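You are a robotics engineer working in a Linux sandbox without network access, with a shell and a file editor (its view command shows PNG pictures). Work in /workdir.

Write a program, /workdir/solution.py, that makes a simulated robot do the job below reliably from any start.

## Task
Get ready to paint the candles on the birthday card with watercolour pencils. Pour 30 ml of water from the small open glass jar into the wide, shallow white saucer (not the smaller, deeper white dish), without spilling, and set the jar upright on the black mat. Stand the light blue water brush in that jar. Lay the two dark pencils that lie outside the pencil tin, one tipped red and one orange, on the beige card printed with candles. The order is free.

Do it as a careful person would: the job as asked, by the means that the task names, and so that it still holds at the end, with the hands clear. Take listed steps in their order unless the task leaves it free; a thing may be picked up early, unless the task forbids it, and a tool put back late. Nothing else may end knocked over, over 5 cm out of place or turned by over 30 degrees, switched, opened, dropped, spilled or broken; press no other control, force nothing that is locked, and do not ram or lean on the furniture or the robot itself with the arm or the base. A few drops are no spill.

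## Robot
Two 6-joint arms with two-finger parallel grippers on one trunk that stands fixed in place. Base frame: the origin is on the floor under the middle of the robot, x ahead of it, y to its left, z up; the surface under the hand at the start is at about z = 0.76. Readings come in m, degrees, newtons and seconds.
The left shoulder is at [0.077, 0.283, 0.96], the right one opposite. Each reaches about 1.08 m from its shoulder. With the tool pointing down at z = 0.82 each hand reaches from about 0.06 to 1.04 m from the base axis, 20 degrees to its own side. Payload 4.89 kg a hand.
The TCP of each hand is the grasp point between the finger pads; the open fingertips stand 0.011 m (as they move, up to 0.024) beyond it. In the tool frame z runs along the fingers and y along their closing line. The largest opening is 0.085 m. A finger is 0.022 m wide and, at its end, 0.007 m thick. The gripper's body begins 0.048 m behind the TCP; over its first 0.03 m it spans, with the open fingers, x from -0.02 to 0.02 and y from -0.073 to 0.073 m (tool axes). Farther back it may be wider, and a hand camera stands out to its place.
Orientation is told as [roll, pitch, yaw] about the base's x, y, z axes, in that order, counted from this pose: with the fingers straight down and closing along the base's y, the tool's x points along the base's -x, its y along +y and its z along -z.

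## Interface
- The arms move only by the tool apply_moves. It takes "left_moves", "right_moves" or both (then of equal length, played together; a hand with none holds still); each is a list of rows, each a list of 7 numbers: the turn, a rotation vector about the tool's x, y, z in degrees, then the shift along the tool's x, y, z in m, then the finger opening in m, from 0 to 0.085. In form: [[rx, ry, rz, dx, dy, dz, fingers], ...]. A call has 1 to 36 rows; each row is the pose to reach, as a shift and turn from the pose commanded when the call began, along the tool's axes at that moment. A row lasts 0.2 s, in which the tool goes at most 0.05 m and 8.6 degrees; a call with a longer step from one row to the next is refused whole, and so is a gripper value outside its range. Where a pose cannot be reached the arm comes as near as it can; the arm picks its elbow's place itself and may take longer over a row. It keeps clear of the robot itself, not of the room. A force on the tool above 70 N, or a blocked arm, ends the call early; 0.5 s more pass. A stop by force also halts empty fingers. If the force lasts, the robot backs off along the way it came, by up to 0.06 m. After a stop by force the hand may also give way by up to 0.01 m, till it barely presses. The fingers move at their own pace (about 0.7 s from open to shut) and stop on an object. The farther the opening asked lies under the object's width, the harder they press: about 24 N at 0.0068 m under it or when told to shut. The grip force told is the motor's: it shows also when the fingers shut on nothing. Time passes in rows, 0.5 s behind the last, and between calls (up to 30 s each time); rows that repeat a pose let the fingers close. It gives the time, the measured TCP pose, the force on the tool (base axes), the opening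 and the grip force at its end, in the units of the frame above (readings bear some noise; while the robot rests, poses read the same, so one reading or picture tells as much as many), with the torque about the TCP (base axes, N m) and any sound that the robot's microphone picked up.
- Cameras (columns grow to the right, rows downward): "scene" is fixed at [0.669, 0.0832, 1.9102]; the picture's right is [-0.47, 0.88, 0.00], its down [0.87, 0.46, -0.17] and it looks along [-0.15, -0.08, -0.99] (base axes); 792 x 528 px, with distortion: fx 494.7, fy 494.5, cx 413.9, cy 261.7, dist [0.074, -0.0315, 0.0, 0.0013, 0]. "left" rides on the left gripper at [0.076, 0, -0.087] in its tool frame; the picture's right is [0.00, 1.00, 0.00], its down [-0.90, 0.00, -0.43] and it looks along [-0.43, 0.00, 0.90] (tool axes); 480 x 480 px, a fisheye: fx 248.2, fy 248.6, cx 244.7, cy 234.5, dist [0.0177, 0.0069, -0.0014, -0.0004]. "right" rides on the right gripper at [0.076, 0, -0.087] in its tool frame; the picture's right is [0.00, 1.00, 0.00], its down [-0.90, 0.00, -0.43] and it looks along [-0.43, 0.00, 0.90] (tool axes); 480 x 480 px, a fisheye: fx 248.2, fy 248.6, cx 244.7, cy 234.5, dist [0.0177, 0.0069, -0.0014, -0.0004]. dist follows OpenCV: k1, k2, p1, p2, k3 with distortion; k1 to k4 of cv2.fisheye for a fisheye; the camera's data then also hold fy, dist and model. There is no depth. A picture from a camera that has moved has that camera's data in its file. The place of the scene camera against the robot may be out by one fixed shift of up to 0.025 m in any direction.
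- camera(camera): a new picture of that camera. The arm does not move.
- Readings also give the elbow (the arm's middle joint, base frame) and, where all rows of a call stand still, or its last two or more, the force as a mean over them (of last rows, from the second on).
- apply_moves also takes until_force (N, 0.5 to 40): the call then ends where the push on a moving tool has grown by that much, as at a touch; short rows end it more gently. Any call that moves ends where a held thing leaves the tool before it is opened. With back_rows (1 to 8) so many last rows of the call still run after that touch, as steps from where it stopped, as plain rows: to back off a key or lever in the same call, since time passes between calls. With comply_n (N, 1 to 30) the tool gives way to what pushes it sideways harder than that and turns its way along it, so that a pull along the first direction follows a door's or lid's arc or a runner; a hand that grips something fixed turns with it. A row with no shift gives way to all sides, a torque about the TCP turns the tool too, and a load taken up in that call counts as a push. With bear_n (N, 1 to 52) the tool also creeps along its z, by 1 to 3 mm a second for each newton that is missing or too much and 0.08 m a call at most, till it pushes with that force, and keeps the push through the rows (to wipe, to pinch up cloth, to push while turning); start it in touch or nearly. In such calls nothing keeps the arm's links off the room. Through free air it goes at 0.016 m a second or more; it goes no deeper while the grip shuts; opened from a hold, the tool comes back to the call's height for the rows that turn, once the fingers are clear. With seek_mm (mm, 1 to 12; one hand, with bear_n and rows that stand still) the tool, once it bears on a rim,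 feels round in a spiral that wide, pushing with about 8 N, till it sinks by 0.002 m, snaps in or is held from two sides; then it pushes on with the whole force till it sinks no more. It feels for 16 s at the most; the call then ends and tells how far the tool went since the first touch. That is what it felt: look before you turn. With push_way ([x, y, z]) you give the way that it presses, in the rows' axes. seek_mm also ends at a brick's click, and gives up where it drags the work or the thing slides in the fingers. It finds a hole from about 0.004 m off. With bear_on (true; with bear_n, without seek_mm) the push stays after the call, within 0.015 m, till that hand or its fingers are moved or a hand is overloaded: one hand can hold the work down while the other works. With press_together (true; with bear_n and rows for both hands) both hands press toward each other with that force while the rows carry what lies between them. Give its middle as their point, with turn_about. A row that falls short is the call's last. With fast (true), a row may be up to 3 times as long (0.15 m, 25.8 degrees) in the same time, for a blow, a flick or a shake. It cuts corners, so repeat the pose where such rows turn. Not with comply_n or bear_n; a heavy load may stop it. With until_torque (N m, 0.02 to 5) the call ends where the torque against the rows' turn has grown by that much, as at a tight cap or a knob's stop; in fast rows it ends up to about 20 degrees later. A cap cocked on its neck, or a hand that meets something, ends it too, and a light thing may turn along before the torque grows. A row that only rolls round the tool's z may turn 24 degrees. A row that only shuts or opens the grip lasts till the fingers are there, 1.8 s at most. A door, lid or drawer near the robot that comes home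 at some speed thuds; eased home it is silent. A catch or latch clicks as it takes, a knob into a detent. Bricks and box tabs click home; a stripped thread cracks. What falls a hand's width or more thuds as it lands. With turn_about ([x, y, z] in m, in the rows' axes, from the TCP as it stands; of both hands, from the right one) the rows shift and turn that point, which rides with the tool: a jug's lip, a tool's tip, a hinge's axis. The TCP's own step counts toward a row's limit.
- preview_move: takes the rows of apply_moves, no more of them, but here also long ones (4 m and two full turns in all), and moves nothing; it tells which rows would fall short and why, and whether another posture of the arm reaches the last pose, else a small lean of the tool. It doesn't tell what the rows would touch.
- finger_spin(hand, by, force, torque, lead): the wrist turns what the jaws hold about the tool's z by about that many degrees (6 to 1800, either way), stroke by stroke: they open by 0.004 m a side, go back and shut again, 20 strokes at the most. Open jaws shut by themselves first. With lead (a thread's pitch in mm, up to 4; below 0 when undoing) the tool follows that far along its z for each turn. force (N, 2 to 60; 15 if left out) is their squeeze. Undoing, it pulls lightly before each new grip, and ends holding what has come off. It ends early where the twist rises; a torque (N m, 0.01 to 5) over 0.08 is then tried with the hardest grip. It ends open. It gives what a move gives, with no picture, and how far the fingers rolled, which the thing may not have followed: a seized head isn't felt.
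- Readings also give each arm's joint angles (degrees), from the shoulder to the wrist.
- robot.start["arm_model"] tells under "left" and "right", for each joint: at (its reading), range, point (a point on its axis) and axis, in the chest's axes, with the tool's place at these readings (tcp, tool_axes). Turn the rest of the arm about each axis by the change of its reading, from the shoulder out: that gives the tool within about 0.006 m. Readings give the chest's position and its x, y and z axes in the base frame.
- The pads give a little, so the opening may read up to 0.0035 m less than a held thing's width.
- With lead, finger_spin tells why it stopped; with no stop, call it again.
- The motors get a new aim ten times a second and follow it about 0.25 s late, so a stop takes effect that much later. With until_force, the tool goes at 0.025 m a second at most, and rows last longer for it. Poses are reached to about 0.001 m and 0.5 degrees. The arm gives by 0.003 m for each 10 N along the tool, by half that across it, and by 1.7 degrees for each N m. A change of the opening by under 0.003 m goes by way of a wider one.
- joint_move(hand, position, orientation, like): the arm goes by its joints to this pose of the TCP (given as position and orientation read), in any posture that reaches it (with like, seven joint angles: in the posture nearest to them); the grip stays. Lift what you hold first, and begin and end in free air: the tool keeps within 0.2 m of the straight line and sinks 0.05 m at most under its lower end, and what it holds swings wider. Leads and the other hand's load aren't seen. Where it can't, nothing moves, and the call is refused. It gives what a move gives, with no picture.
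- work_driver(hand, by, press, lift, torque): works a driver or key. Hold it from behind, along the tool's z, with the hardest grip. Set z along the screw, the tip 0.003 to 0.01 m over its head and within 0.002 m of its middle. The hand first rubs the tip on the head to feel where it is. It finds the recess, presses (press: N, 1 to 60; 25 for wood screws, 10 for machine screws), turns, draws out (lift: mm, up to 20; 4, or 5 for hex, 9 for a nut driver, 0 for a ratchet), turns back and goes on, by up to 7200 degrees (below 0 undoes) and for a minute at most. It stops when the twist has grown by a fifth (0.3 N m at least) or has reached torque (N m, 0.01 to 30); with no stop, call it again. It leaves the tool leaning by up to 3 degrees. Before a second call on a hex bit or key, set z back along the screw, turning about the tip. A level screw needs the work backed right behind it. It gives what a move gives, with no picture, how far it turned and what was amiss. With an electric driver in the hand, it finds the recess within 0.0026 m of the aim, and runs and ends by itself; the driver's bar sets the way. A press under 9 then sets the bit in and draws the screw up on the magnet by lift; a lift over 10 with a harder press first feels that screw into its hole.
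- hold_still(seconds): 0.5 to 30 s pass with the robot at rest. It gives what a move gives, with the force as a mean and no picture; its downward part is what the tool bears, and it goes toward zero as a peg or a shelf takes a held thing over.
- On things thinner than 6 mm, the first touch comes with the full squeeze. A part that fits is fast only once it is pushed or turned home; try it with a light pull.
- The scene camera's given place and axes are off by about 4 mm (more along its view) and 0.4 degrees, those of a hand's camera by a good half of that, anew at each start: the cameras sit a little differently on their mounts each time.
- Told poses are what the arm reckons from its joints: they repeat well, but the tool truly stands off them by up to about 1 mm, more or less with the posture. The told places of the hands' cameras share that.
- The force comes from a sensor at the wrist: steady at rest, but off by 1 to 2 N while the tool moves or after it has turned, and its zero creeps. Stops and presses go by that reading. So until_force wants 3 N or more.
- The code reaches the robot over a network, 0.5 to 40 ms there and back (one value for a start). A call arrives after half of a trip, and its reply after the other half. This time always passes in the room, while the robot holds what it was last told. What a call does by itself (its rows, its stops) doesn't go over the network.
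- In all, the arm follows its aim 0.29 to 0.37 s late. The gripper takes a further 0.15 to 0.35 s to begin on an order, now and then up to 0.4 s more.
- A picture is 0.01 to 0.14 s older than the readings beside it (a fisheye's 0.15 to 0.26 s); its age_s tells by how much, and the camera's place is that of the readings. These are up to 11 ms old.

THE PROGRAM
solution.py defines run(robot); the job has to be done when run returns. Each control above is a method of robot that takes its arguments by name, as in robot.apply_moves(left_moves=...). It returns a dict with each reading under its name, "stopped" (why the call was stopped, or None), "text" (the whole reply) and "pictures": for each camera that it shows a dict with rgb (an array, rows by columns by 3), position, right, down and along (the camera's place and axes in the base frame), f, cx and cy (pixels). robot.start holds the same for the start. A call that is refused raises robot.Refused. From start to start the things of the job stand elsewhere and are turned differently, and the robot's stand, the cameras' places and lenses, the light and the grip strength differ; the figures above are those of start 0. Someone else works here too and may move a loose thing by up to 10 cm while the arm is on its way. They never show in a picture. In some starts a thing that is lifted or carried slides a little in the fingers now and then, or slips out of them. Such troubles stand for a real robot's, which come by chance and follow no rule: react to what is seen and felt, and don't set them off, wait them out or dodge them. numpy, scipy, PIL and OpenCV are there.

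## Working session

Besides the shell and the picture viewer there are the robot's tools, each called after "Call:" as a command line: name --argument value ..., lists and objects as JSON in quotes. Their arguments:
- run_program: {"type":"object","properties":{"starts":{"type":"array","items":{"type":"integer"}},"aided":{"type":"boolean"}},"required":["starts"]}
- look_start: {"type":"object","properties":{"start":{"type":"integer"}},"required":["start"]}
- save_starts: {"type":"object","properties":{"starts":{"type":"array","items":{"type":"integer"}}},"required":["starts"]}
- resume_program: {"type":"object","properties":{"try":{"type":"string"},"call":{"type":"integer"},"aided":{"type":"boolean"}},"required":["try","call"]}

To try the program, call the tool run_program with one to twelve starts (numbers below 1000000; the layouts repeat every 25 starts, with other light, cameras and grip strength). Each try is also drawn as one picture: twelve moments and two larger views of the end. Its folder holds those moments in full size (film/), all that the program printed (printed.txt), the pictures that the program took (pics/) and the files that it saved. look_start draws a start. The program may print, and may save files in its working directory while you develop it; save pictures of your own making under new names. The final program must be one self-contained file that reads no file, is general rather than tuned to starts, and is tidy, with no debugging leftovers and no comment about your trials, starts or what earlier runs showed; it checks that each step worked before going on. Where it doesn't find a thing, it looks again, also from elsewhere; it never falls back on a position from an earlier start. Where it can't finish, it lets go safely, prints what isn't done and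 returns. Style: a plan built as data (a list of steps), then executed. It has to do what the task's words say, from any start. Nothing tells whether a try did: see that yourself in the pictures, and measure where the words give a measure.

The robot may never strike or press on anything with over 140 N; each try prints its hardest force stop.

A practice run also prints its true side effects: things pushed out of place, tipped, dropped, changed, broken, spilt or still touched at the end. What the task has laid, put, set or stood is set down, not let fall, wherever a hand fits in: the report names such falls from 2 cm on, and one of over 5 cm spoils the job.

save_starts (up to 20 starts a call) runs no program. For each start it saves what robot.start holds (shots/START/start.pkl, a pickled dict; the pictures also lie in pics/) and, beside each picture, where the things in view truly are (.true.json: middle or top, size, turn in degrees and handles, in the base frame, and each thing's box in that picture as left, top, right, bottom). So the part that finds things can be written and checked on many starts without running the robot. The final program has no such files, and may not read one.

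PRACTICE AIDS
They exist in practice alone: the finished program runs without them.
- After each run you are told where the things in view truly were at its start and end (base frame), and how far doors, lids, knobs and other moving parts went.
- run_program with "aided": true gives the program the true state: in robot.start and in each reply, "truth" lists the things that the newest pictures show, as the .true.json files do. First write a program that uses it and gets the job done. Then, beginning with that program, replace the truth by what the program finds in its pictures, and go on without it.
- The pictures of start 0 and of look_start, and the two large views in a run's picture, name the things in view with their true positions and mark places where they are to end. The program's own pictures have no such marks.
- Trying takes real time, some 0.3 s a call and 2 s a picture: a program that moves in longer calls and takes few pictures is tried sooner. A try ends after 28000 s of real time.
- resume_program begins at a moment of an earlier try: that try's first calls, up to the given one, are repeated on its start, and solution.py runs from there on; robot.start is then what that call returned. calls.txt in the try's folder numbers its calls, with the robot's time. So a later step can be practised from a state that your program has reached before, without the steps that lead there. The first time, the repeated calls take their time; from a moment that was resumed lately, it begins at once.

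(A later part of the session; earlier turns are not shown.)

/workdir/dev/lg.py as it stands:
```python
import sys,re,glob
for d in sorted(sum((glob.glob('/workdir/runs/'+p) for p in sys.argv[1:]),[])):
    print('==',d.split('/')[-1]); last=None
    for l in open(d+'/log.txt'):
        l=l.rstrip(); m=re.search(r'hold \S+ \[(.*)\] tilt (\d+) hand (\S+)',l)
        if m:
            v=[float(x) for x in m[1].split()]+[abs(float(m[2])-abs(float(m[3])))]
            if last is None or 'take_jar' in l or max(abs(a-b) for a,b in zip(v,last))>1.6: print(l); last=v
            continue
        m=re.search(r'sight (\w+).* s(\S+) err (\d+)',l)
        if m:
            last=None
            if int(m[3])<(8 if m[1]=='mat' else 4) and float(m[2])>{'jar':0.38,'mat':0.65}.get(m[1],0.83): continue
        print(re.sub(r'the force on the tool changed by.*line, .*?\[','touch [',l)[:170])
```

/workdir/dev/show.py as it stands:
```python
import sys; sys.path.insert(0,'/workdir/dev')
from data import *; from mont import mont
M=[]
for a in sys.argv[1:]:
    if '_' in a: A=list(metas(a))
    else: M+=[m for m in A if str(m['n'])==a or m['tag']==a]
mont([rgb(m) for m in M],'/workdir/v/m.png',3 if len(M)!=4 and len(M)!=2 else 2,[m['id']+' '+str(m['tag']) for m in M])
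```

Call:
run_program --starts '[25,27,29,30,32,40,41,44]' --aided true

```text
start 25: the program ran to its end; ended at 410 s after 267 calls; force stops 0; side effects: none; picture: runs/022_start25/film.png
truly, at the start (base frame, m): water jar middle [0.925, -0.035, 0.788], turned 70.0 degrees; mixing saucer middle [0.675, -0.29, 0.768], turned -90.0 degrees; craft mat top [0.838, 0.137, 0.762], turned -90.0 degrees; water brush middle [0.712, 0.072, 0.769], turned -91.0 degrees; scarlet pencil middle [0.397, 0.289, 0.763], turned -60.0 degrees; birthday card middle [0.85, 0.085, 0.763], its own corners [[0.731, 0.133, 0.763], [0.757, -0.004, 0.763], [0.969, 0.036, 0.763], [0.943, 0.173, 0.763]], 100% lying open; orange pencil middle [0.403, -0.167, 0.763], turned -86.0 degrees; brush cap middle [0.65, -0.157, 0.768], turned 10.0 degrees; lemon pencil middle [0.738, 0.364, 0.769], turned -119.0 degrees; yellow pencil middle [0.745, 0.359, 0.769], turned -119.0 degrees; cherry pencil middle [0.767, 0.347, 0.769], turned -119.0 degrees; magenta pencil middle [0.774, 0.343, 0.769], turned -119.0 degrees; crimson pencil middle [0.781, 0.34, 0.769], turned -119.0 degrees; violet pencil middle [0.788, 0.334, 0.769], turned -119.0 degrees; indigo pencil middle [0.795, 0.331, 0.769], turned -119.0 degrees; cobalt pencil middle [0.804, 0.329, 0.769], turned -119.0 degrees
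truly, at the end (base frame, m): water jar middle [0.673, 0.234, 0.788], turned 96.0 degrees; mixing saucer middle [0.675, -0.29, 0.768], turned -90.0 degrees; craft mat top [0.838, 0.137, 0.762], turned -90.0 degrees; water brush middle [0.672, 0.263, 0.82], turned -113.0 degrees; scarlet pencil middle [0.849, 0.062, 0.767], turned 14.0 degrees; birthday card middle [0.846, 0.082, 0.763], its own corners [[0.725, 0.125, 0.763], [0.758, -0.011, 0.763], [0.968, 0.04, 0.763], [0.935, 0.176, 0.763]], 100% lying open; orange pencil middle [0.842, 0.104, 0.767], turned 11.0 degrees; sponge middle [0.66, -0.42, 0.776]; paint rag middle [0.665, -0.585, 0.762], its own corners [[0.595, -0.523, 0.76], [0.594, -0.53, 0.762], [0.598, -0.529, 0.764], [0.601, -0.525, 0.765]], 27% lying open; small spray bottle trigger middle [0.791, -0.63, 0.94], turned to -0.0 degrees (shut 0.0, open 20.0)
truly, parts that move: small spray bottle trigger turns from 0 (shut) to 20 (open) degrees: -0 at the start, -0 to -0 on the way, -0 at the end; heat tool switch slides from 0 (shut) to 12 (open) mm: 0 at the start, 0 to 0 on the way, 0 at the end
Trouble: the left hand did not get there: INJECTED drop
Trouble: the left hand did not get there: INJECTED drop
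Trouble: the left hand did not get there: INJECTED drop
Done; about 30 ml poured.

start 27: the program crashed; ended at 1082 s after 523 calls; force stops 0; side effects: none; picture: runs/022_start27/film.png
truly, at the start (base frame, m): water jar middle [0.973, -0.041, 0.788], turned 26.0 degrees; mixing saucer middle [0.675, -0.24, 0.768], turned -90.0 degrees; craft mat top [0.838, 0.187, 0.762], turned -90.0 degrees; water brush middle [0.712, 0.122, 0.769], turned -86.0 degrees; scarlet pencil middle [0.347, 0.187, 0.763], turned 85.0 degrees; birthday card middle [0.85, 0.135, 0.763], its own corners [[0.731, 0.183, 0.763], [0.757, 0.046, 0.763], [0.969, 0.086, 0.763], [0.943, 0.223, 0.763]], 100% lying open; orange pencil middle [0.481, 0.042, 0.763], turned 52.0 degrees; lemon pencil middle [0.738, 0.414, 0.769], turned -119.0 degrees; yellow pencil middle [0.745, 0.409, 0.769], turned -119.0 degrees; brush cap middle [0.65, -0.107, 0.768], turned 10.0 degrees; cherry pencil middle [0.767, 0.397, 0.769], turned -119.0 degrees; magenta pencil middle [0.774, 0.393, 0.769], turned -119.0 degrees; crimson pencil middle [0.781, 0.39, 0.769], turned -119.0 degrees; violet pencil middle [0.788, 0.384, 0.769], turned -119.0 degrees; indigo pencil middle [0.795, 0.381, 0.769], turned -119.0 degrees; cobalt pencil middle [0.804, 0.379, 0.769], turned -119.0 degrees
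truly, at the end (base frame, m): water jar middle [0.683, 0.265, 0.788], turned 6.0 degrees; mixing saucer middle [0.675, -0.24, 0.768], turned -90.0 degrees; craft mat top [0.838, 0.187, 0.762], turned -90.0 degrees; water brush middle [0.739, 0.19, 0.769], turned -73.0 degrees; scarlet pencil middle [0.855, 0.114, 0.767], turned 11.0 degrees; birthday card middle [0.85, 0.135, 0.763], its own corners [[0.731, 0.183, 0.763], [0.757, 0.046, 0.763], [0.969, 0.086, 0.763], [0.943, 0.223, 0.763]], 100% lying open; orange pencil middle [0.648, 0.128, 0.766], turned 52.0 degrees; cherry pencil middle [0.767, 0.397, 0.769], turned -119.0 degrees; yellow pencil middle [0.745, 0.409, 0.769], turned -119.0 degrees; magenta pencil middle [0.774, 0.393, 0.769], turned -119.0 degrees; lemon pencil middle [0.738, 0.414, 0.769], turned -119.0 degrees; crimson pencil middle [0.781, 0.39, 0.769], turned -119.0 degrees; violet pencil middle [0.788, 0.384, 0.769], turned -119.0 degrees; indigo pencil middle [0.795, 0.381, 0.769], turned -119.0 degrees; cobalt pencil middle [0.804, 0.379, 0.769], turned -119.0 degrees; navy pencil middle [0.81, 0.373, 0.769], turned -119.0 degrees
truly, parts that move: small spray bottle trigger turns from 0 (shut) to 20 (open) degrees: -0 at the start, -0 to -0 on the way, -0 at the end; heat tool switch slides from 0 (shut) to 12 (open) mm: 0 at the start, 0 to 0 on the way, 0 at the end
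Trouble: the left hand did not get there: INJECTED drop
Trouble: the pencil is not to be found
Trouble: the pencil is not to be found
Trouble: the pencil is not to be found
Trouble: the pencil is not to be found
Trouble: the pencil is not to be found
Trouble: the pencil is not to be found
Trouble: the left hand did not get there: INJECTED drop
too long

start 29: the program ran to its end; ended at 538 s after 361 calls; force stops 0; side effects: none; picture: runs/022_start29/film.png
truly, at the start (base frame, m): water jar middle [0.969, -0.159, 0.788], turned 120.0 degrees; mixing saucer middle [0.626, -0.293, 0.768], turned 97.0 degrees; craft mat top [0.838, 0.137, 0.762], turned -90.0 degrees; water brush middle [0.712, 0.072, 0.769], turned -86.0 degrees; scarlet pencil middle [0.432, 0.389, 0.763], turned 146.0 degrees; birthday card middle [0.85, 0.085, 0.763], its own corners [[0.731, 0.133, 0.763], [0.757, -0.004, 0.763], [0.969, 0.036, 0.763], [0.943, 0.173, 0.763]], 100% lying open; orange pencil middle [0.463, -0.288, 0.763], turned 93.0 degrees; brush cap middle [0.65, -0.157, 0.768], turned 10.0 degrees; sponge middle [0.66, -0.42, 0.776]; scrap paper middle [0.791, -0.092, 0.763], its own corners [[0.69, -0.013, 0.763], [0.677, -0.152, 0.763], [0.892, -0.171, 0.763], [0.905, -0.032, 0.763]], 100% lying open; lemon pencil middle [0.738, 0.364, 0.769], turned -119.0 degrees; yellow pencil middle [0.745, 0.359, 0.769], turned -119.0 degrees
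truly, at the end (base frame, m): water jar middle [0.68, 0.055, 0.788], turned 82.0 degrees; mixing saucer middle [0.626, -0.293, 0.768], turned 97.0 degrees; craft mat top [0.838, 0.137, 0.762], turned -90.0 degrees; water brush middle [0.704, 0.32, 0.778], turned -26.0 degrees; scarlet pencil middle [0.845, 0.104, 0.767], turned -170.0 degrees; birthday card middle [0.85, 0.084, 0.763], its own corners [[0.73, 0.132, 0.763], [0.757, -0.005, 0.763], [0.969, 0.036, 0.763], [0.942, 0.173, 0.763]], 100% lying open; orange pencil middle [0.853, 0.065, 0.767], turned -170.0 degrees; sponge middle [0.66, -0.42, 0.776]; paint rag middle [0.665, -0.585, 0.762], its own corners [[0.595, -0.523, 0.76], [0.594, -0.53, 0.762], [0.598, -0.529, 0.764], [0.601, -0.525, 0.765]], 27% lying open; small spray bottle trigger middle [0.791, -0.63, 0.94], turned to -0.0 degrees (shut 0.0, open 20.0)
truly, parts that move: small spray bottle trigger turns from 0 (shut) to 20 (open) degrees: -0 at the start, -0 to -0 on the way, -0 at the end; heat tool switch slides from 0 (shut) to 12 (open) mm: 0 at the start, 0 to 0 on the way, 0 at the end
Trouble: the left hand did not get there: INJECTED drop
Trouble: the left hand did not get there: INJECTED drop
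Trouble: the left hand did not get there: INJECTED drop
Trouble: something lies in the way to the brush
Trouble: something lies in the way to the brush
Trouble: something lies in the way to the brush
Trouble: something lies in the way to the brush
Trouble: something lies in the way to the brush
Not done: stand the water brush in the jar

start 30: the program crashed; ended at 1031 s after 523 calls; force stops 0; side effects: none; picture: runs/022_start30/film.png
truly, at the start (base frame, m): water jar middle [0.774, -0.133, 0.788], turned -101.0 degrees; mixing saucer middle [0.625, -0.24, 0.768], turned -90.0 degrees; craft mat top [0.788, 0.187, 0.762], turned -90.0 degrees; water brush middle [0.662, 0.122, 0.769], turned -96.0 degrees; scarlet pencil middle [0.343, 0.221, 0.763], turned 158.0 degrees; birthday card middle [0.8, 0.135, 0.763], its own corners [[0.681, 0.183, 0.763], [0.707, 0.046, 0.763], [0.919, 0.086, 0.763], [0.893, 0.223, 0.763]], 100% lying open; orange pencil middle [0.341, -0.211, 0.763], turned 8.0 degrees; brush cap middle [0.6, -0.107, 0.768], turned 10.0 degrees; sponge middle [0.61, -0.37, 0.776]; lemon pencil middle [0.688, 0.414, 0.769], turned -119.0 degrees; yellow pencil middle [0.695, 0.409, 0.769], turned -119.0 degrees; cherry pencil middle [0.717, 0.397, 0.769], turned -119.0 degrees; magenta pencil middle [0.724, 0.393, 0.769], turned -119.0 degrees; crimson pencil middle [0.731, 0.39, 0.769], turned -119.0 degrees; scrap paper middle [0.741, -0.042, 0.763], its own corners [[0.64, 0.038, 0.763], [0.627, -0.102, 0.763], [0.842, -0.121, 0.763], [0.855, 0.018, 0.763]], 100% lying open; violet pencil middle [0.738, 0.384, 0.769], turned -119.0 degrees
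truly, at the end (base frame, m): water jar middle [0.626, 0.28, 0.788], turned -71.0 degrees; mixing saucer middle [0.625, -0.24, 0.768], turned -90.0 degrees; craft mat top [0.788, 0.187, 0.762], turned -90.0 degrees; water brush middle [0.663, 0.122, 0.769], turned -95.0 degrees; scarlet pencil middle [0.875, 0.168, 0.767], turned -170.0 degrees; birthday card middle [0.8, 0.135, 0.763], its own corners [[0.681, 0.183, 0.763], [0.707, 0.046, 0.763], [0.919, 0.086, 0.763], [0.893, 0.223, 0.763]], 100% lying open; orange pencil middle [0.795, 0.146, 0.767], turned 10.0 degrees; graphite pencil middle [0.855, 0.324, 0.769], turned -119.0 degrees; white pencil middle [0.848, 0.328, 0.769], turned -119.0 degrees; black pencil middle [0.841, 0.332, 0.769], turned -119.0 degrees; charcoal pencil middle [0.834, 0.336, 0.769], turned -119.0 degrees; peat pencil middle [0.826, 0.34, 0.769], turned -119.0 degrees; chestnut pencil middle [0.819, 0.344, 0.769], turned -119.0 degrees; mop brush middle [1.054, 0.305, 0.858], turned -10.0 degrees; rust pencil middle [0.812, 0.348, 0.769], turned -119.0 degrees; ochre pencil middle [0.804, 0.35, 0.769], turned -119.0 degrees
truly, parts that move: small spray bottle trigger turns from 0 (shut) to 20 (open) degrees: -0 at the start, -0 to -0 on the way, -0 at the end; heat tool switch slides from 0 (shut) to 12 (open) mm: 0 at the start, 0 to 0 on the way, 0 at the end
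Trouble: the left hand did not get there: INJECTED drop
Trouble: something lies in the way to the pencil
Trouble: something lies in the way to the pencil
Trouble: the left hand did not get there: INJECTED drop
Trouble: the pencil is never where it was last seen
too long

start 32: the program ran to its end; ended at 403 s after 261 calls; force stops 0; side effects: none; picture: runs/022_start32/film.png
truly, at the start (base frame, m): water jar middle [0.796, -0.229, 0.788], turned 134.0 degrees; mixing saucer middle [0.625, -0.34, 0.768], turned -90.0 degrees; craft mat top [0.788, 0.087, 0.762], turned -90.0 degrees; water brush middle [0.662, 0.022, 0.769], turned -95.0 degrees; scarlet pencil middle [0.364, 0.308, 0.763], turned -21.0 degrees; birthday card middle [0.8, 0.035, 0.763], its own corners [[0.681, 0.083, 0.763], [0.707, -0.054, 0.763], [0.919, -0.014, 0.763], [0.893, 0.123, 0.763]], 100% lying open; orange pencil middle [0.32, 0.029, 0.763], turned -76.0 degrees; brush cap middle [0.6, -0.207, 0.768], turned 10.0 degrees; sponge middle [0.61, -0.47, 0.776]; lemon pencil middle [0.688, 0.314, 0.769], turned -119.0 degrees; yellow pencil middle [0.695, 0.309, 0.769], turned -119.0 degrees; cherry pencil middle [0.717, 0.297, 0.769], turned -119.0 degrees; magenta pencil middle [0.724, 0.293, 0.769], turned -119.0 degrees; crimson pencil middle [0.731, 0.29, 0.769], turned -119.0 degrees; violet pencil middle [0.738, 0.284, 0.769], turned -119.0 degrees; indigo pencil middle [0.745, 0.281, 0.769], turned -119.0 degrees
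truly, at the end (base frame, m): water jar middle [0.62, -0.005, 0.788], turned 154.0 degrees; mixing saucer middle [0.625, -0.34, 0.768], turned -90.0 degrees; craft mat top [0.788, 0.087, 0.762], turned -90.0 degrees; water brush middle [0.612, 0.024, 0.82], turned 93.0 degrees; scarlet pencil middle [0.806, 0.014, 0.767], turned 11.0 degrees; birthday card middle [0.8, 0.035, 0.763], its own corners [[0.681, 0.083, 0.763], [0.707, -0.054, 0.763], [0.919, -0.014, 0.763], [0.893, 0.123, 0.763]], 100% lying open; orange pencil middle [0.795, 0.052, 0.767], turned 11.0 degrees; sponge middle [0.61, -0.47, 0.776]; paint rag middle [0.615, -0.635, 0.762], its own corners [[0.545, -0.573, 0.76], [0.544, -0.58, 0.762], [0.548, -0.579, 0.764], [0.551, -0.575, 0.765]], 27% lying open; small spray bottle trigger middle [0.741, -0.68, 0.94], turned to -0.0 degrees (shut 0.0, open 20.0); pencil tin lid middle [0.675, 0.565, 0.763], turned -86.0 degrees
truly, parts that move: small spray bottle trigger turns from 0 (shut) to 20 (open) degrees: -0 at the start, -0 to -0 on the way, -0 at the end; heat tool switch slides from 0 (shut) to 12 (open) mm: 0 at the start, 0 to 0 on the way, 0 at the end
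Trouble: the left hand did not get there: INJECTED drop
Trouble: the left hand did not get there: INJECTED drop
Trouble: the left hand did not get there: INJECTED drop
Done; about 29 ml poured.

start 40: the program ran to its end; ended at 477 s after 320 calls; force stops 0; side effects: none; picture: runs/022_start40/film.png
truly, at the start (base frame, m): water jar middle [0.993, -0.106, 0.788], turned -58.0 degrees; mixing saucer middle [0.725, -0.29, 0.768], turned -90.0 degrees; craft mat top [0.888, 0.137, 0.762], turned -90.0 degrees; water brush middle [0.762, 0.072, 0.769], turned -88.0 degrees; scarlet pencil middle [0.435, 0.27, 0.763], turned 70.0 degrees; birthday card middle [0.9, 0.085, 0.763], its own corners [[0.781, 0.133, 0.763], [0.807, -0.004, 0.763], [1.019, 0.036, 0.763], [0.993, 0.173, 0.763]], 100% lying open; orange pencil middle [0.57, -0.092, 0.763], turned 83.0 degrees; lemon pencil middle [0.788, 0.364, 0.769], turned -119.0 degrees; yellow pencil middle [0.795, 0.359, 0.769], turned -119.0 degrees; cherry pencil middle [0.817, 0.347, 0.769], turned -119.0 degrees; magenta pencil middle [0.824, 0.343, 0.769], turned -119.0 degrees; crimson pencil middle [0.831, 0.34, 0.769], turned -119.0 degrees; violet pencil middle [0.838, 0.334, 0.769], turned -119.0 degrees; indigo pencil middle [0.845, 0.331, 0.769], turned -119.0 degrees; cobalt pencil middle [0.854, 0.329, 0.769], turned -119.0 degrees; navy pencil middle [0.86, 0.323, 0.769], turned -119.0 degrees
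truly, at the end (base frame, m): water jar middle [0.733, 0.41, 0.788], turned -59.0 degrees; mixing saucer middle [0.725, -0.29, 0.768], turned -90.0 degrees; craft mat top [0.888, 0.137, 0.762], turned -90.0 degrees; water brush middle [0.717, 0.402, 0.82], turned 165.0 degrees; scarlet pencil middle [0.906, 0.067, 0.767], turned 10.0 degrees; birthday card middle [0.9, 0.085, 0.763], its own corners [[0.781, 0.133, 0.763], [0.807, -0.004, 0.763], [1.019, 0.036, 0.763], [0.993, 0.173, 0.763]], 100% lying open; orange pencil middle [0.895, 0.106, 0.767], turned -170.0 degrees; sponge middle [0.71, -0.42, 0.776]; paint rag middle [0.715, -0.585, 0.762], its own corners [[0.645, -0.523, 0.76], [0.644, -0.53, 0.762], [0.648, -0.529, 0.764], [0.651, -0.525, 0.765]], 27% lying open
truly, parts that move: heat tool switch slides from 0 (shut) to 12 (open) mm: 0 at the start, 0 to 0 on the way, 0 at the end; small spray bottle trigger turns from 0 (shut) to 20 (open) degrees: -0 at the start, -0 to -0 on the way, -0 at the end
Trouble: the left hand did not get there: INJECTED drop
Trouble: something lies in the way to the pencil
Trouble: the left hand did not get there: INJECTED drop
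Trouble: the left hand did not get there: INJECTED drop
Trouble: something lies in the way to the brush
Trouble: something lies in the way to the brush
Done; about 32 ml poured.

start 41: the program crashed; ended at 682 s after 522 calls; force stops 0; side effects: spilled 26 ml or g; pencil scarlet is still touched; something was spilt; picture: runs/022_start41/film.png
truly, at the start (base frame, m): water jar middle [0.948, 0.028, 0.789], turned 118.0 degrees; mixing saucer middle [0.715, -0.243, 0.768], turned -19.0 degrees; craft mat top [0.938, 0.187, 0.762], turned -90.0 degrees; water brush middle [0.812, 0.122, 0.769], turned -95.0 degrees; scarlet pencil middle [0.678, 0.25, 0.763], turned -95.0 degrees; birthday card middle [0.95, 0.135, 0.763], its own corners [[0.831, 0.183, 0.763], [0.857, 0.046, 0.763], [1.069, 0.086, 0.763], [1.043, 0.223, 0.763]], 100% lying open; orange pencil middle [0.478, -0.069, 0.763], turned -95.0 degrees; brush cap middle [0.75, -0.107, 0.768], turned 10.0 degrees; sponge middle [0.76, -0.37, 0.776]; lemon pencil middle [0.838, 0.414, 0.769], turned -119.0 degrees; yellow pencil middle [0.845, 0.409, 0.769], turned -119.0 degrees; cherry pencil middle [0.867, 0.397, 0.769], turned -119.0 degrees; magenta pencil middle [0.874, 0.393, 0.769], turned -119.0 degrees; crimson pencil middle [0.881, 0.39, 0.769], turned -119.0 degrees; violet pencil middle [0.888, 0.384, 0.769], turned -119.0 degrees; indigo pencil middle [0.895, 0.381, 0.769], turned -119.0 degrees
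truly, at the end (base frame, m): water jar middle [0.808, 0.259, 0.788], turned 91.0 degrees; mixing saucer middle [0.722, -0.249, 0.768], turned -27.0 degrees; craft mat top [0.938, 0.187, 0.762], turned -90.0 degrees; water brush middle [0.812, 0.122, 0.769], turned -94.0 degrees; scarlet pencil middle [0.896, 0.139, 0.809], turned -159.0 degrees; birthday card middle [0.948, 0.135, 0.763], its own corners [[0.831, 0.19, 0.763], [0.85, 0.052, 0.763], [1.064, 0.081, 0.763], [1.045, 0.219, 0.763]], 100% lying open; orange pencil middle [0.478, -0.069, 0.763], turned -95.0 degrees; craft mat middle [0.939, 0.187, 0.761], turned -90.0 degrees; scrap paper middle [0.891, -0.042, 0.763], its own corners [[0.79, 0.037, 0.763], [0.777, -0.102, 0.763], [0.992, -0.121, 0.763], [1.005, 0.018, 0.763]], 100% lying open; white pencil middle [0.998, 0.328, 0.769], turned -119.0 degrees; black pencil middle [0.991, 0.332, 0.769], turned -119.0 degrees; graphite pencil middle [1.005, 0.324, 0.769], turned -119.0 degrees; charcoal pencil middle [0.984, 0.336, 0.769], turned -119.0 degrees; peat pencil middle [0.976, 0.34, 0.769], turned -119.0 degrees; chestnut pencil middle [0.969, 0.343, 0.769], turned -119.0 degrees; ochre pencil middle [0.954, 0.35, 0.769], turned -119.0 degrees
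truly, parts that move: heat tool switch slides from 0 (shut) to 12 (open) mm: 0 at the start, 0 to 0 on the way, 0 at the end; small spray bottle trigger turns from 0 (shut) to 20 (open) degrees: -0 at the start, -0 to -0 on the way, -0 at the end
Trouble: no spot on the mat is clear for the jar
Trouble: no spot on the mat is clear for the jar
Trouble: the left hand did not get there: INJECTED drop
too long

start 44: the program ran to its end; ended at 496 s after 362 calls; force stops 0; side effects: none; picture: runs/022_start44/film.png
truly, at the start (base frame, m): water jar middle [0.877, 0.085, 0.788], turned -107.0 degrees; mixing saucer middle [0.446, -0.28, 0.768], turned -1.0 degrees; craft mat top [0.688, 0.138, 0.762], turned -90.0 degrees; water brush middle [0.562, 0.073, 0.769], turned -82.0 degrees; scarlet pencil middle [0.234, 0.236, 0.763], turned 78.0 degrees; birthday card middle [0.7, 0.085, 0.763], its own corners [[0.581, 0.134, 0.763], [0.607, -0.004, 0.763], [0.819, 0.036, 0.763], [0.793, 0.173, 0.763]], 100% lying open; orange pencil middle [0.364, 0.033, 0.763], turned 159.0 degrees; lemon pencil middle [0.588, 0.364, 0.769], turned -119.0 degrees; yellow pencil middle [0.595, 0.36, 0.769], turned -119.0 degrees; cherry pencil middle [0.617, 0.347, 0.769], turned -119.0 degrees; magenta pencil middle [0.624, 0.343, 0.769], turned -119.0 degrees; crimson pencil middle [0.631, 0.34, 0.769], turned -119.0 degrees; violet pencil middle [0.638, 0.335, 0.769], turned -119.0 degrees; indigo pencil middle [0.645, 0.331, 0.769], turned -119.0 degrees; cobalt pencil middle [0.654, 0.329, 0.769], turned -119.0 degrees; navy pencil middle [0.66, 0.323, 0.769], turned -119.0 degrees
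truly, at the end (base frame, m): water jar middle [0.531, 0.393, 0.788], turned -86.0 degrees; mixing saucer middle [0.446, -0.28, 0.768], turned -1.0 degrees; craft mat top [0.688, 0.137, 0.762], turned -90.0 degrees; water brush middle [0.538, 0.422, 0.82], turned -94.0 degrees; scarlet pencil middle [0.234, 0.236, 0.763], turned 78.0 degrees; birthday card middle [0.7, 0.085, 0.763], its own corners [[0.581, 0.134, 0.763], [0.607, -0.004, 0.763], [0.819, 0.036, 0.763], [0.793, 0.173, 0.763]], 100% lying open; orange pencil middle [0.485, 0.415, 0.766], turned -136.0 degrees; small spray bottle trigger middle [0.641, -0.63, 0.94], turned to -0.0 degrees (shut 0.0, open 20.0); sponge middle [0.51, -0.42, 0.776]; paint rag middle [0.515, -0.585, 0.762], its own corners [[0.445, -0.523, 0.76], [0.444, -0.53, 0.762], [0.448, -0.529, 0.764], [0.452, -0.525, 0.765]], 27% lying open; pencil tin lid middle [0.575, 0.615, 0.763], turned -86.0 degrees; small spray bottle middle [0.67, -0.64, 0.872], turned -20.0 degrees; lemon pencil middle [0.588, 0.364, 0.769], turned -119.0 degrees; yellow pencil middle [0.595, 0.36, 0.769], turned -119.0 degrees; cherry pencil middle [0.617, 0.347, 0.769], turned -119.0 degrees; magenta pencil middle [0.624, 0.343, 0.769], turned -119.0 degrees
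truly, parts that move: small spray bottle trigger turns from 0 (shut) to 20 (open) degrees: -0 at the start, -0 to -0 on the way, -0 at the end; heat tool switch slides from 0 (shut) to 12 (open) mm: 0 at the start, 0 to 0 on the way, 0 at the end
Trouble: the left hand did not get there: INJECTED drop
Trouble: something lies in the way to the pencil
Trouble: something lies in the way to the pencil
Trouble: something lies in the way to the pencil
Trouble: something lies in the way to the pencil
Trouble: something lies in the way to the pencil
Trouble: the left hand did not get there: INJECTED drop
Not done: lay one pencil on the card
Not done: lay both pencils on the card
```

```bash
cd /workdir; python dev/lg.py 022_start41 | cut -c1-130 | head -70
```

```text
== 022_start41
 14  22.7   -0 sight mat 6 [0.933 0.18 ] 0 s0.76 err 9 1.1s
 25  53.1   78   hold carry [1. 0. 4.] tilt 0 hand 0.0 gap 0.0733 y20 p-25
 27  54.7   83     seat [1. 0. 7.] p-24.2 r-0.2 m0.77
 45  71.3  141   hold tip_jar [2. 0. 4.] tilt 13 hand 15.6 gap 0.0723 y4 p-10
 45  71.3  141     seat [ 3. -1.  6.] p-23.1 r-1.1 m0.87
 63  99.1  388 PRINT Trouble: no spot on the mat is clear for the jar
 65 100.2  396 PRINT Trouble: no spot on the mat is clear for the jar
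 67 103.0  414 STOP stopped in row 7 (right hand): touch [-0.1, -0.4, -0.2] [0.4, 0.1, -0.8]
 72 108.5  450 sight saucer 1 [ 0.715 -0.243] 0 s0.80 err 0 0.1s
 74 109.9  455 sight jar 1 [ 0.683 -0.245] 0 s0.43 err 6 0.6s
 76 111.7  461 sight jar 1 [ 0.678 -0.248] 0 s0.28 err 11 0.4s
 78 117.7  475 STOP stopped in row 17 (right hand): touch [-0.7, -0.2, 0.3] [0.0, -0.1, 0.8]
 85 128.9  518 sight jar 1 [ 0.703 -0.248] 0 s0.45 err 7 0.5s
 87 130.3  523 sight jar 1 [ 0.703 -0.249] 0 s0.45 err 8 0.5s
 89 132.1  530 sight jar 1 [ 0.703 -0.25 ] 0 s0.44 err 8 0.4s
 91 137.8  542 STOP stopped in row 17 (right hand): touch [-0.4, -0.2, -0.1] [-0.5, 0.3, 1.5]
 98 150.5  578 sight jar 1 [ 0.703 -0.243] 0 s0.46 err 6 0.4s
100 152.2  582 sight jar 1 [ 0.705 -0.238] 0 s0.42 err 10 0.4s
105 161.5  615   hold carry [-2.  0. 10.] tilt 9 hand 0.0 gap 0.0744 y55 p-25
105 161.5  616     seat [0. 3. 9.] p-22.0 r3.8 m0.42
107 164.3  627     seat [  6.  -1. -21.] p-24.0 r-4.0 m0.28
109 167.3  636     seat [  8.   2. -22.] p-23.0 r0.5 m0.24
112 180.5  666   hold tip_jar [-2. -0. 10.] tilt 9 hand -0.5 gap 0.0744 y4 p-25
112 180.5  667     seat [ -8.   1. -19.] p-24.2 r4.0 m0.27
114 182.4  674     seat [ -7.   2. -21.] p-26.0 r4.5 m0.26
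116 184.4  681     seat [ -8.   1. -19.] p-24.0 r3.8 m0.27
118 186.3  687     seat [ -7.   2. -21.] p-25.8 r4.5 m0.27
120 188.9  694     seat [ -1.   4. -21.] p-25.2 r2.8 m0.19
122 191.3  702     seat [  2.   2. -24.] p-26.5 r-1.2 m0.22
124 193.8  709     seat [  3.   4. -27.] p-23.0 r4.5 m0.28
126 196.4  718     seat [ 12.  -2. -26.] p-27.5 r-1.2 m0.26
128 198.7  725     seat [ -2.   3. -15.] p-24.8 r1.8 m0.25
130 201.5  733     seat [ -2.   1. -15.] p-25.8 r0.2 m0.28
132 204.0  740     seat [  2.   2. -21.] p-21.5 r-1.8 m0.30
134 207.0  751   hold carry [0. 1. 7.] tilt 7 hand -0.3 gap 0.0723 y25 p-25
134 207.0  752     seat [1. 2. 7.] p-25.5 r2.8 m0.52
136 209.5  760     seat [-1.  3.  6.] p-35.0 r5.2 m0.50
138 212.1  767   hold carry [-1.  1.  6.] tilt 9 hand -10.0 gap 0.072 y27 p-35
138 212.1  768     seat [-1.  5.  5.] p-35.0 r7.8 m0.45
140 213.9  774     seat [-1.  5.  2.] p-35.0 r3.8 m0.37
142 215.7  780     seat [3. 2. 2.] p-35.0 r5.0 m0.44
144 217.4  786     seat [-2.  6.  2.] p-35.0 r4.0 m0.37
145 220.9  794 STOP stopped in row 13 (right hand): touch [-0.4, 0.2, 0.6] [0.8, 1.1, 0.2]
159 245.4  846   hold carry [ 4. -0.  4.] tilt 0 hand 0.0 gap 0.0733 y35 p-25
159 245.4  846     seat [4. 1. 6.] p-25.0 r0.5 m0.84
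185 268.1  918   hold tip_jar [ 4. -0.  4.] tilt 15 hand 14.9 gap 0.0733 y3 p-10
189 274.9  950   hold tip_jar [5. 1. 5.] tilt 38 hand 40.1 gap 0.0723 y3 p15
189 274.9  950     seat [ 8. -0.  6.] p-23.2 r1.0 m0.71
205 297.6 1054   hold carry [6. 1. 5.] tilt 1 hand 1.4 gap 0.0723 y6 p-24
219 308.9 1091   hold carry [6. 1. 3.] tilt 4 hand 1.6 gap 0.072 y31 p-23
219 308.9 1092     seat [7. 3. 5.] p-26.2 r3.8 m0.83
228 319.1 1122 STOP stopped in row 14 (right hand): touch [-0.2, -0.7, 0.6] [0.3, 0.5, 0.5]
242 343.8 1168   hold carry [ 3. -0.  4.] tilt 0 hand 0.0 gap 0.0723 y45 p-25
242 343.8 1168     seat [3. 1. 6.] p-24.8 r0.0 m0.79
268 366.6 1249   hold tip_jar [3. 1. 4.] tilt 15 hand 15.4 gap 0.0723 y3 p-10
272 373.5 1280     seat [ 5. -1.  5.] p-25.4 r-0.2 m0.71
311 417.5 1439 STOP stopped in row 14 (right hand): touch [-0.1, 0.2, 0.8] [0.3, 0.2, -0.6]
325 441.5 1472   hold carry [0. 0. 4.] tilt 0 hand 0.0 gap 0.0723 y35 p-25
351 464.1 1531   hold tip_jar [ 1. -0.  4.] tilt 15 hand 14.8 gap 0.0723 y3 p-10
359 477.7 1580     seat [ 3. -0.  5.] p-25.0 r0.0 m0.72
394 514.6 1689 STOP stopped in row 14 (right hand): touch [-0.5, -0.2, -0.1] [0.4, 0.2, 0.6]
408 539.2 1735   hold carry [2. 0. 3.] tilt 0 hand 0.0 gap 0.0723 y35 p-25
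410 540.8 1741     seat [3. 1. 5.] p-25.0 r0.5 m0.85
430 556.8 1795   hold carry [3. 0. 3.] tilt 4 hand -0.1 gap 0.072 y6 p-25
430 556.8 1796     seat [ 2. -2.  7.] p-28.8 r-3.5 m0.62
432 559.0 1804   hold carry [ 3. -1.  3.] tilt 4 hand -3.7 gap 0.072 y3 p-29
432 559.0 1804     seat [ 3. -2.  6.] p-26.5 r-3.2 m0.83
434 562.4 1814   hold tip_jar [ 3. -0.  3.] tilt 13 hand 11.3 gap 0.072 y3 p-14
474 607.8 1976   hold carry [ 3. -0.  5.] tilt 6 hand -1.5 gap 0.072 y32 p-27
```

```bash
cd /workdir; for s in 27 30 40 44; do echo == $s; grep "sight pencil\|STOP\|PRINT\|pool" runs/022_start$s/log.txt | grep -v "did not get there: INJ" | sed 's/the force on the tool changed.*line, [^[]*//' | cut -c1-120 | head -32; done
```

```text
== 27
 98 136.2  497 STOP stopped in row 15 (right hand): [-0.1, 0.2, -0.5] [0.1, 0.0, -1.8]
103 144.8  514 pool 42.63
111 163.7  546 sight pencil 1 [0.48  0.041] 53 s0.99 err 1 0.1s
113 165.1  550 sight pencil 1 [0.48  0.041] 53 s0.99 err 2 0.1s
121 181.0  577 STOP INJECTED drop [-0.3, -0.6, 0.3] [-0.1, 0.4, -2.0]
131 193.5  599 sight pencil 1 NONE 0.2s
149 233.3  671 sight pencil 1 [0.349 0.184] 86 s1.00 err 4 0.1s
151 234.7  674 sight pencil 1 [0.347 0.185] 85 s0.99 err 2 0.1s
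170 263.4  727 sight pencil 1 NONE 0.1s
212 354.2  888 PRINT Trouble: the pencil is not to be found
232 416.4  976 sight pencil 1 NONE 0.3s
274 508.6 1138 PRINT Trouble: the pencil is not to be found
318 616.6 1321 PRINT Trouble: the pencil is not to be found
362 721.8 1467 PRINT Trouble: the pencil is not to be found
406 824.3 1610 PRINT Trouble: the pencil is not to be found
454 943.0 1789 sight pencil 1 NONE 0.1s
496 1027.7 1926 PRINT Trouble: the pencil is not to be found
515 1072.0 1986 STOP INJECTED drop [-0.4, -0.2, 0.0] [0.5, -0.3, -2.1]
== 30
 80 114.9  479 STOP stopped in row 14 (right hand): [0.1, 0.4, 0.3] [-0.7, 0.3, 0.1]
 85 123.9  499 pool 44.13
 93 141.5  532 sight pencil 1 [0.344 0.221] 158 s1.00 err 1 0.1s
 95 143.0  536 sight pencil 1 [0.344 0.22 ] 157 s1.00 err 2 0.1s
103 160.3  568 STOP INJECTED drop [0.4, -0.2, -0.5] [-1.1, -0.1, -1.9]
113 171.4  587 sight pencil 1 [0.649 0.151] 180 s0.44 err 3 0.1s
115 172.9  591 sight pencil 1 [0.648 0.153] -178 s0.50 err 3 0.1s
129 201.7  644 STOP stopped in row 15 (right hand): [0.5, -0.3, -0.4] [0.4, 0.4, 0.1]
136 217.9  670 sight pencil 1 [0.646 0.151] -180 s0.42 err 0 0.1s
138 219.5  674 sight pencil 1 [0.648 0.153] -179 s0.51 err 3 0.2s
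141 225.1  681 STOP stopped in row 12 (left hand): [-0.2, 0.3, 1.3] [-1.3, -0.6, -2.6]
141 225.1  681 PRINT Trouble: something lies in the way to the pencil
151 236.8  702 sight pencil 1 [0.649 0.147] 178 s0.36 err 3 0.1s
153 238.3  706 sight pencil 1 [0.648 0.146] 178 s0.44 err 3 0.1s
156 244.0  714 STOP stopped in row 12 (left hand): [-0.5, 0.2, 1.0] [-0.8, -0.1, -1.8]
156 244.0  714 PRINT Trouble: something lies in the way to the pencil
166 255.4  733 sight pencil 1 [0.645 0.146] 178 s0.39 err 2 0.1s
168 256.9  737 sight pencil 1 [0.645 0.151] 179 s0.49 err 3 0.1s
187 285.3  788 sight pencil 1 [ 0.343 -0.212] 8 s1.00 err 2 0.1s
189 286.8  792 sight pencil 1 [ 0.343 -0.213] 7 s0.98 err 2 0.1s
197 305.9  823 STOP INJECTED drop [-0.3, -0.2, -0.3] [-1.2, -0.6, -2.3]
207 317.5  843 sight pencil 1 [0.731 0.092] -169 s0.60 err 4 0.2s
209 319.3  847 sight pencil 1 [0.731 0.092] 10 s0.84 err 5 0.1s
254 419.5 1040 sight pencil 1 NONE 0.2s
300 531.6 1245 sight pencil 1 NONE 0.1s
346 642.5 1430 sight pencil 1 NONE 0.1s
392 747.9 1573 sight pencil 1 NONE 0.1s
392 747.9 1573 PRINT Trouble: the pencil is never where it was last seen
440 855.6 1735 sight pencil 1 [0.877 0.17 ] -170 s0.84 err 3 0.1s
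442 857.1 1739 sight pencil 1 NONE 0.1s
488 960.1 1903 sight pencil 1 NONE 0.1s
== 40
 90 123.2  518 STOP stopped in row 13 (right hand): [0.2, 0.4, 0.3] [0.4, 0.4, 1.1]
 95 131.8  534 pool 43.63
103 151.8  567 sight pencil 1 [ 0.572 -0.091] 83 s1.00 err 2 0.1s
105 153.2  570 sight pencil 1 [ 0.569 -0.09 ] 82 s1.00 err 2 0.1s
113 169.6  599 STOP INJECTED drop [-1.8, 0.0, -1.0] [-1.2, 0.4, 0.5]
123 180.6  618 sight pencil 1 [ 0.742 -0.01 ] 139 s0.85 err 2 0.1s
125 181.9  622 sight pencil 1 [ 0.74 -0.01] 139 s0.93 err 1 0.2s
127 183.4  626 sight pencil 1 [ 0.741 -0.011] 139 s0.93 err 2 0.1s
130 189.1  634 STOP stopped in row 12 (left hand): [0.4, -0.1, -0.1] [-1.4, 0.8, 0.3]
130 189.1  634 PRINT Trouble: something lies in the way to the pencil
140 201.1  660 sight pencil 1 [ 0.741 -0.009] 139 s0.92 err 0 0.1s
142 202.5  664 sight pencil 1 [ 0.742 -0.01 ] 139 s0.94 err 1 0.1s
161 229.9  722 sight pencil 1 [0.436 0.27 ] 70 s1.00 err 1 0.1s
163 231.3  726 sight pencil 1 [0.436 0.271] 69 s0.99 err 1 0.1s
171 248.0  751 STOP INJECTED drop [1.2, 0.0, 1.1] [-1.2, 1.2, 0.7]
181 259.2  772 sight pencil 1 [0.688 0.123] 16 s0.62 err 10 0.1s
183 260.5  776 sight pencil 1 [0.689 0.123] 15 s0.62 err 10 0.1s
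185 262.0  780 sight pencil 1 [0.697 0.13 ] 11 s0.36 err 20 0.1s
206 287.8  836 STOP stopped in row 15 (left hand): [0.2, 0.0, 0.3] [-1.5, 0.3, 1.0]
212 295.7  849 sight pencil 1 [0.688 0.123] 16 s0.67 err 9 0.1s
214 297.1  852 sight pencil 1 [0.678 0.119] -162 s0.41 err 4 0.1s
244 346.6  929 STOP INJECTED drop [0.0, 0.7, -0.1] [-1.6, 1.2, 1.2]
272 402.4 1021 STOP stopped in row 12 (left hand): [0.0, -0.4, 1.8] [-1.9, 1.4, 0.9]
272 402.4 1021 PRINT Trouble: something lies in the way to the brush
287 425.8 1057 STOP stopped in row 12 (left hand): [-0.1, -0.3, 1.3] [-1.0, 1.1, 1.6]
287 425.8 1057 PRINT Trouble: something lies in the way to the brush
317 477.1 1151 PRINT Done; about 32 ml poured.
== 44
 87 112.0  264 STOP stopped in row 13 (left hand): [0.3, 0.7, -1.8] [0.2, 0.1, 0.0]
170 210.4  674 STOP stopped in row 13 (left hand): [0.4, 0.3, -1.1] [0.4, 0.1, -0.4]
175 219.4  686 pool 43.63
182 230.6  706 sight pencil 1 [0.362 0.032] 158 s1.00 err 2 0.1s
184 232.1  710 sight pencil 1 [0.363 0.031] 159 s1.00 err 2 0.1s
192 248.1  735 STOP INJECTED drop [-0.5, 0.0, -0.2] [0.3, -0.2, 0.2]
202 258.9  754 sight pencil 1 [0.555 0.05 ] 178 s0.50 err 5 0.1s
204 260.4  758 sight pencil 1 [0.554 0.05 ] 180 s0.56 err 4 0.1s
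207 265.8  766 STOP stopped in row 12 (left hand): [0.8, 0.2, 1.7] [0.1, -0.2, -0.3]
207 265.8  766 PRINT Trouble: something lies in the way to the pencil
217 277.0  786 sight pencil 1 [0.551 0.05 ] 179 s0.50 err 1 0.1s
219 278.4  789 sight pencil 1 [0.554 0.05 ] 179 s0.55 err 4 0.1s
222 283.9  796 STOP stopped in row 12 (left hand): [-0.1, -0.1, 1.2] [0.2, -0.8, 0.3]
222 283.9  796 PRINT Trouble: something lies in the way to the pencil
232 295.1  817 sight pencil 1 [0.553 0.047] 176 s0.41 err 4 0.1s
234 296.6  820 sight pencil 1 [0.548 0.051] 179 s0.58 err 3 0.1s
237 302.0  828 STOP stopped in row 12 (left hand): [0.6, 0.8, 2.1] [0.4, 0.5, 0.5]
237 302.0  828 PRINT Trouble: something lies in the way to the pencil
247 313.5  849 sight pencil 1 [0.551 0.05 ] 179 s0.52 err 1 0.1s
249 314.9  852 sight pencil 1 [0.551 0.051] 180 s0.59 err 2 0.1s
252 320.3  859 STOP stopped in row 12 (left hand): [-0.2, 0.5, 0.8] [0.2, 0.2, -0.2]
252 320.3  859 PRINT Trouble: something lies in the way to the pencil
262 331.7  877 sight pencil 1 [0.551 0.05 ] 179 s0.53 err 2 0.1s
264 333.1  880 sight pencil 1 [0.551 0.05 ] 180 s0.59 err 1 0.1s
267 338.6  886 STOP stopped in row 12 (left hand): [0.1, -0.3, 1.2] [-0.3, 0.3, 0.1]
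267 338.6  886 PRINT Trouble: something lies in the way to the pencil
290 373.4  936 STOP INJECTED drop [-0.5, 0.3, 0.6] [0.2, 0.2, -0.6]
335 452.2 1078 STOP stopped in row 15 (left hand): [0.1, -0.3, -0.1] [0.1, -0.7, -0.2]
360 496.2 1161 PRINT Not done: lay one pencil on the card
360 496.2 1161 PRINT Not done: lay both pencils on the card
```

```bash
cd /workdir/dev; python show.py 022_start27 131 170 022_start30 209 442 022_start44 204 022_start40 214
```

```text
(no output)
```

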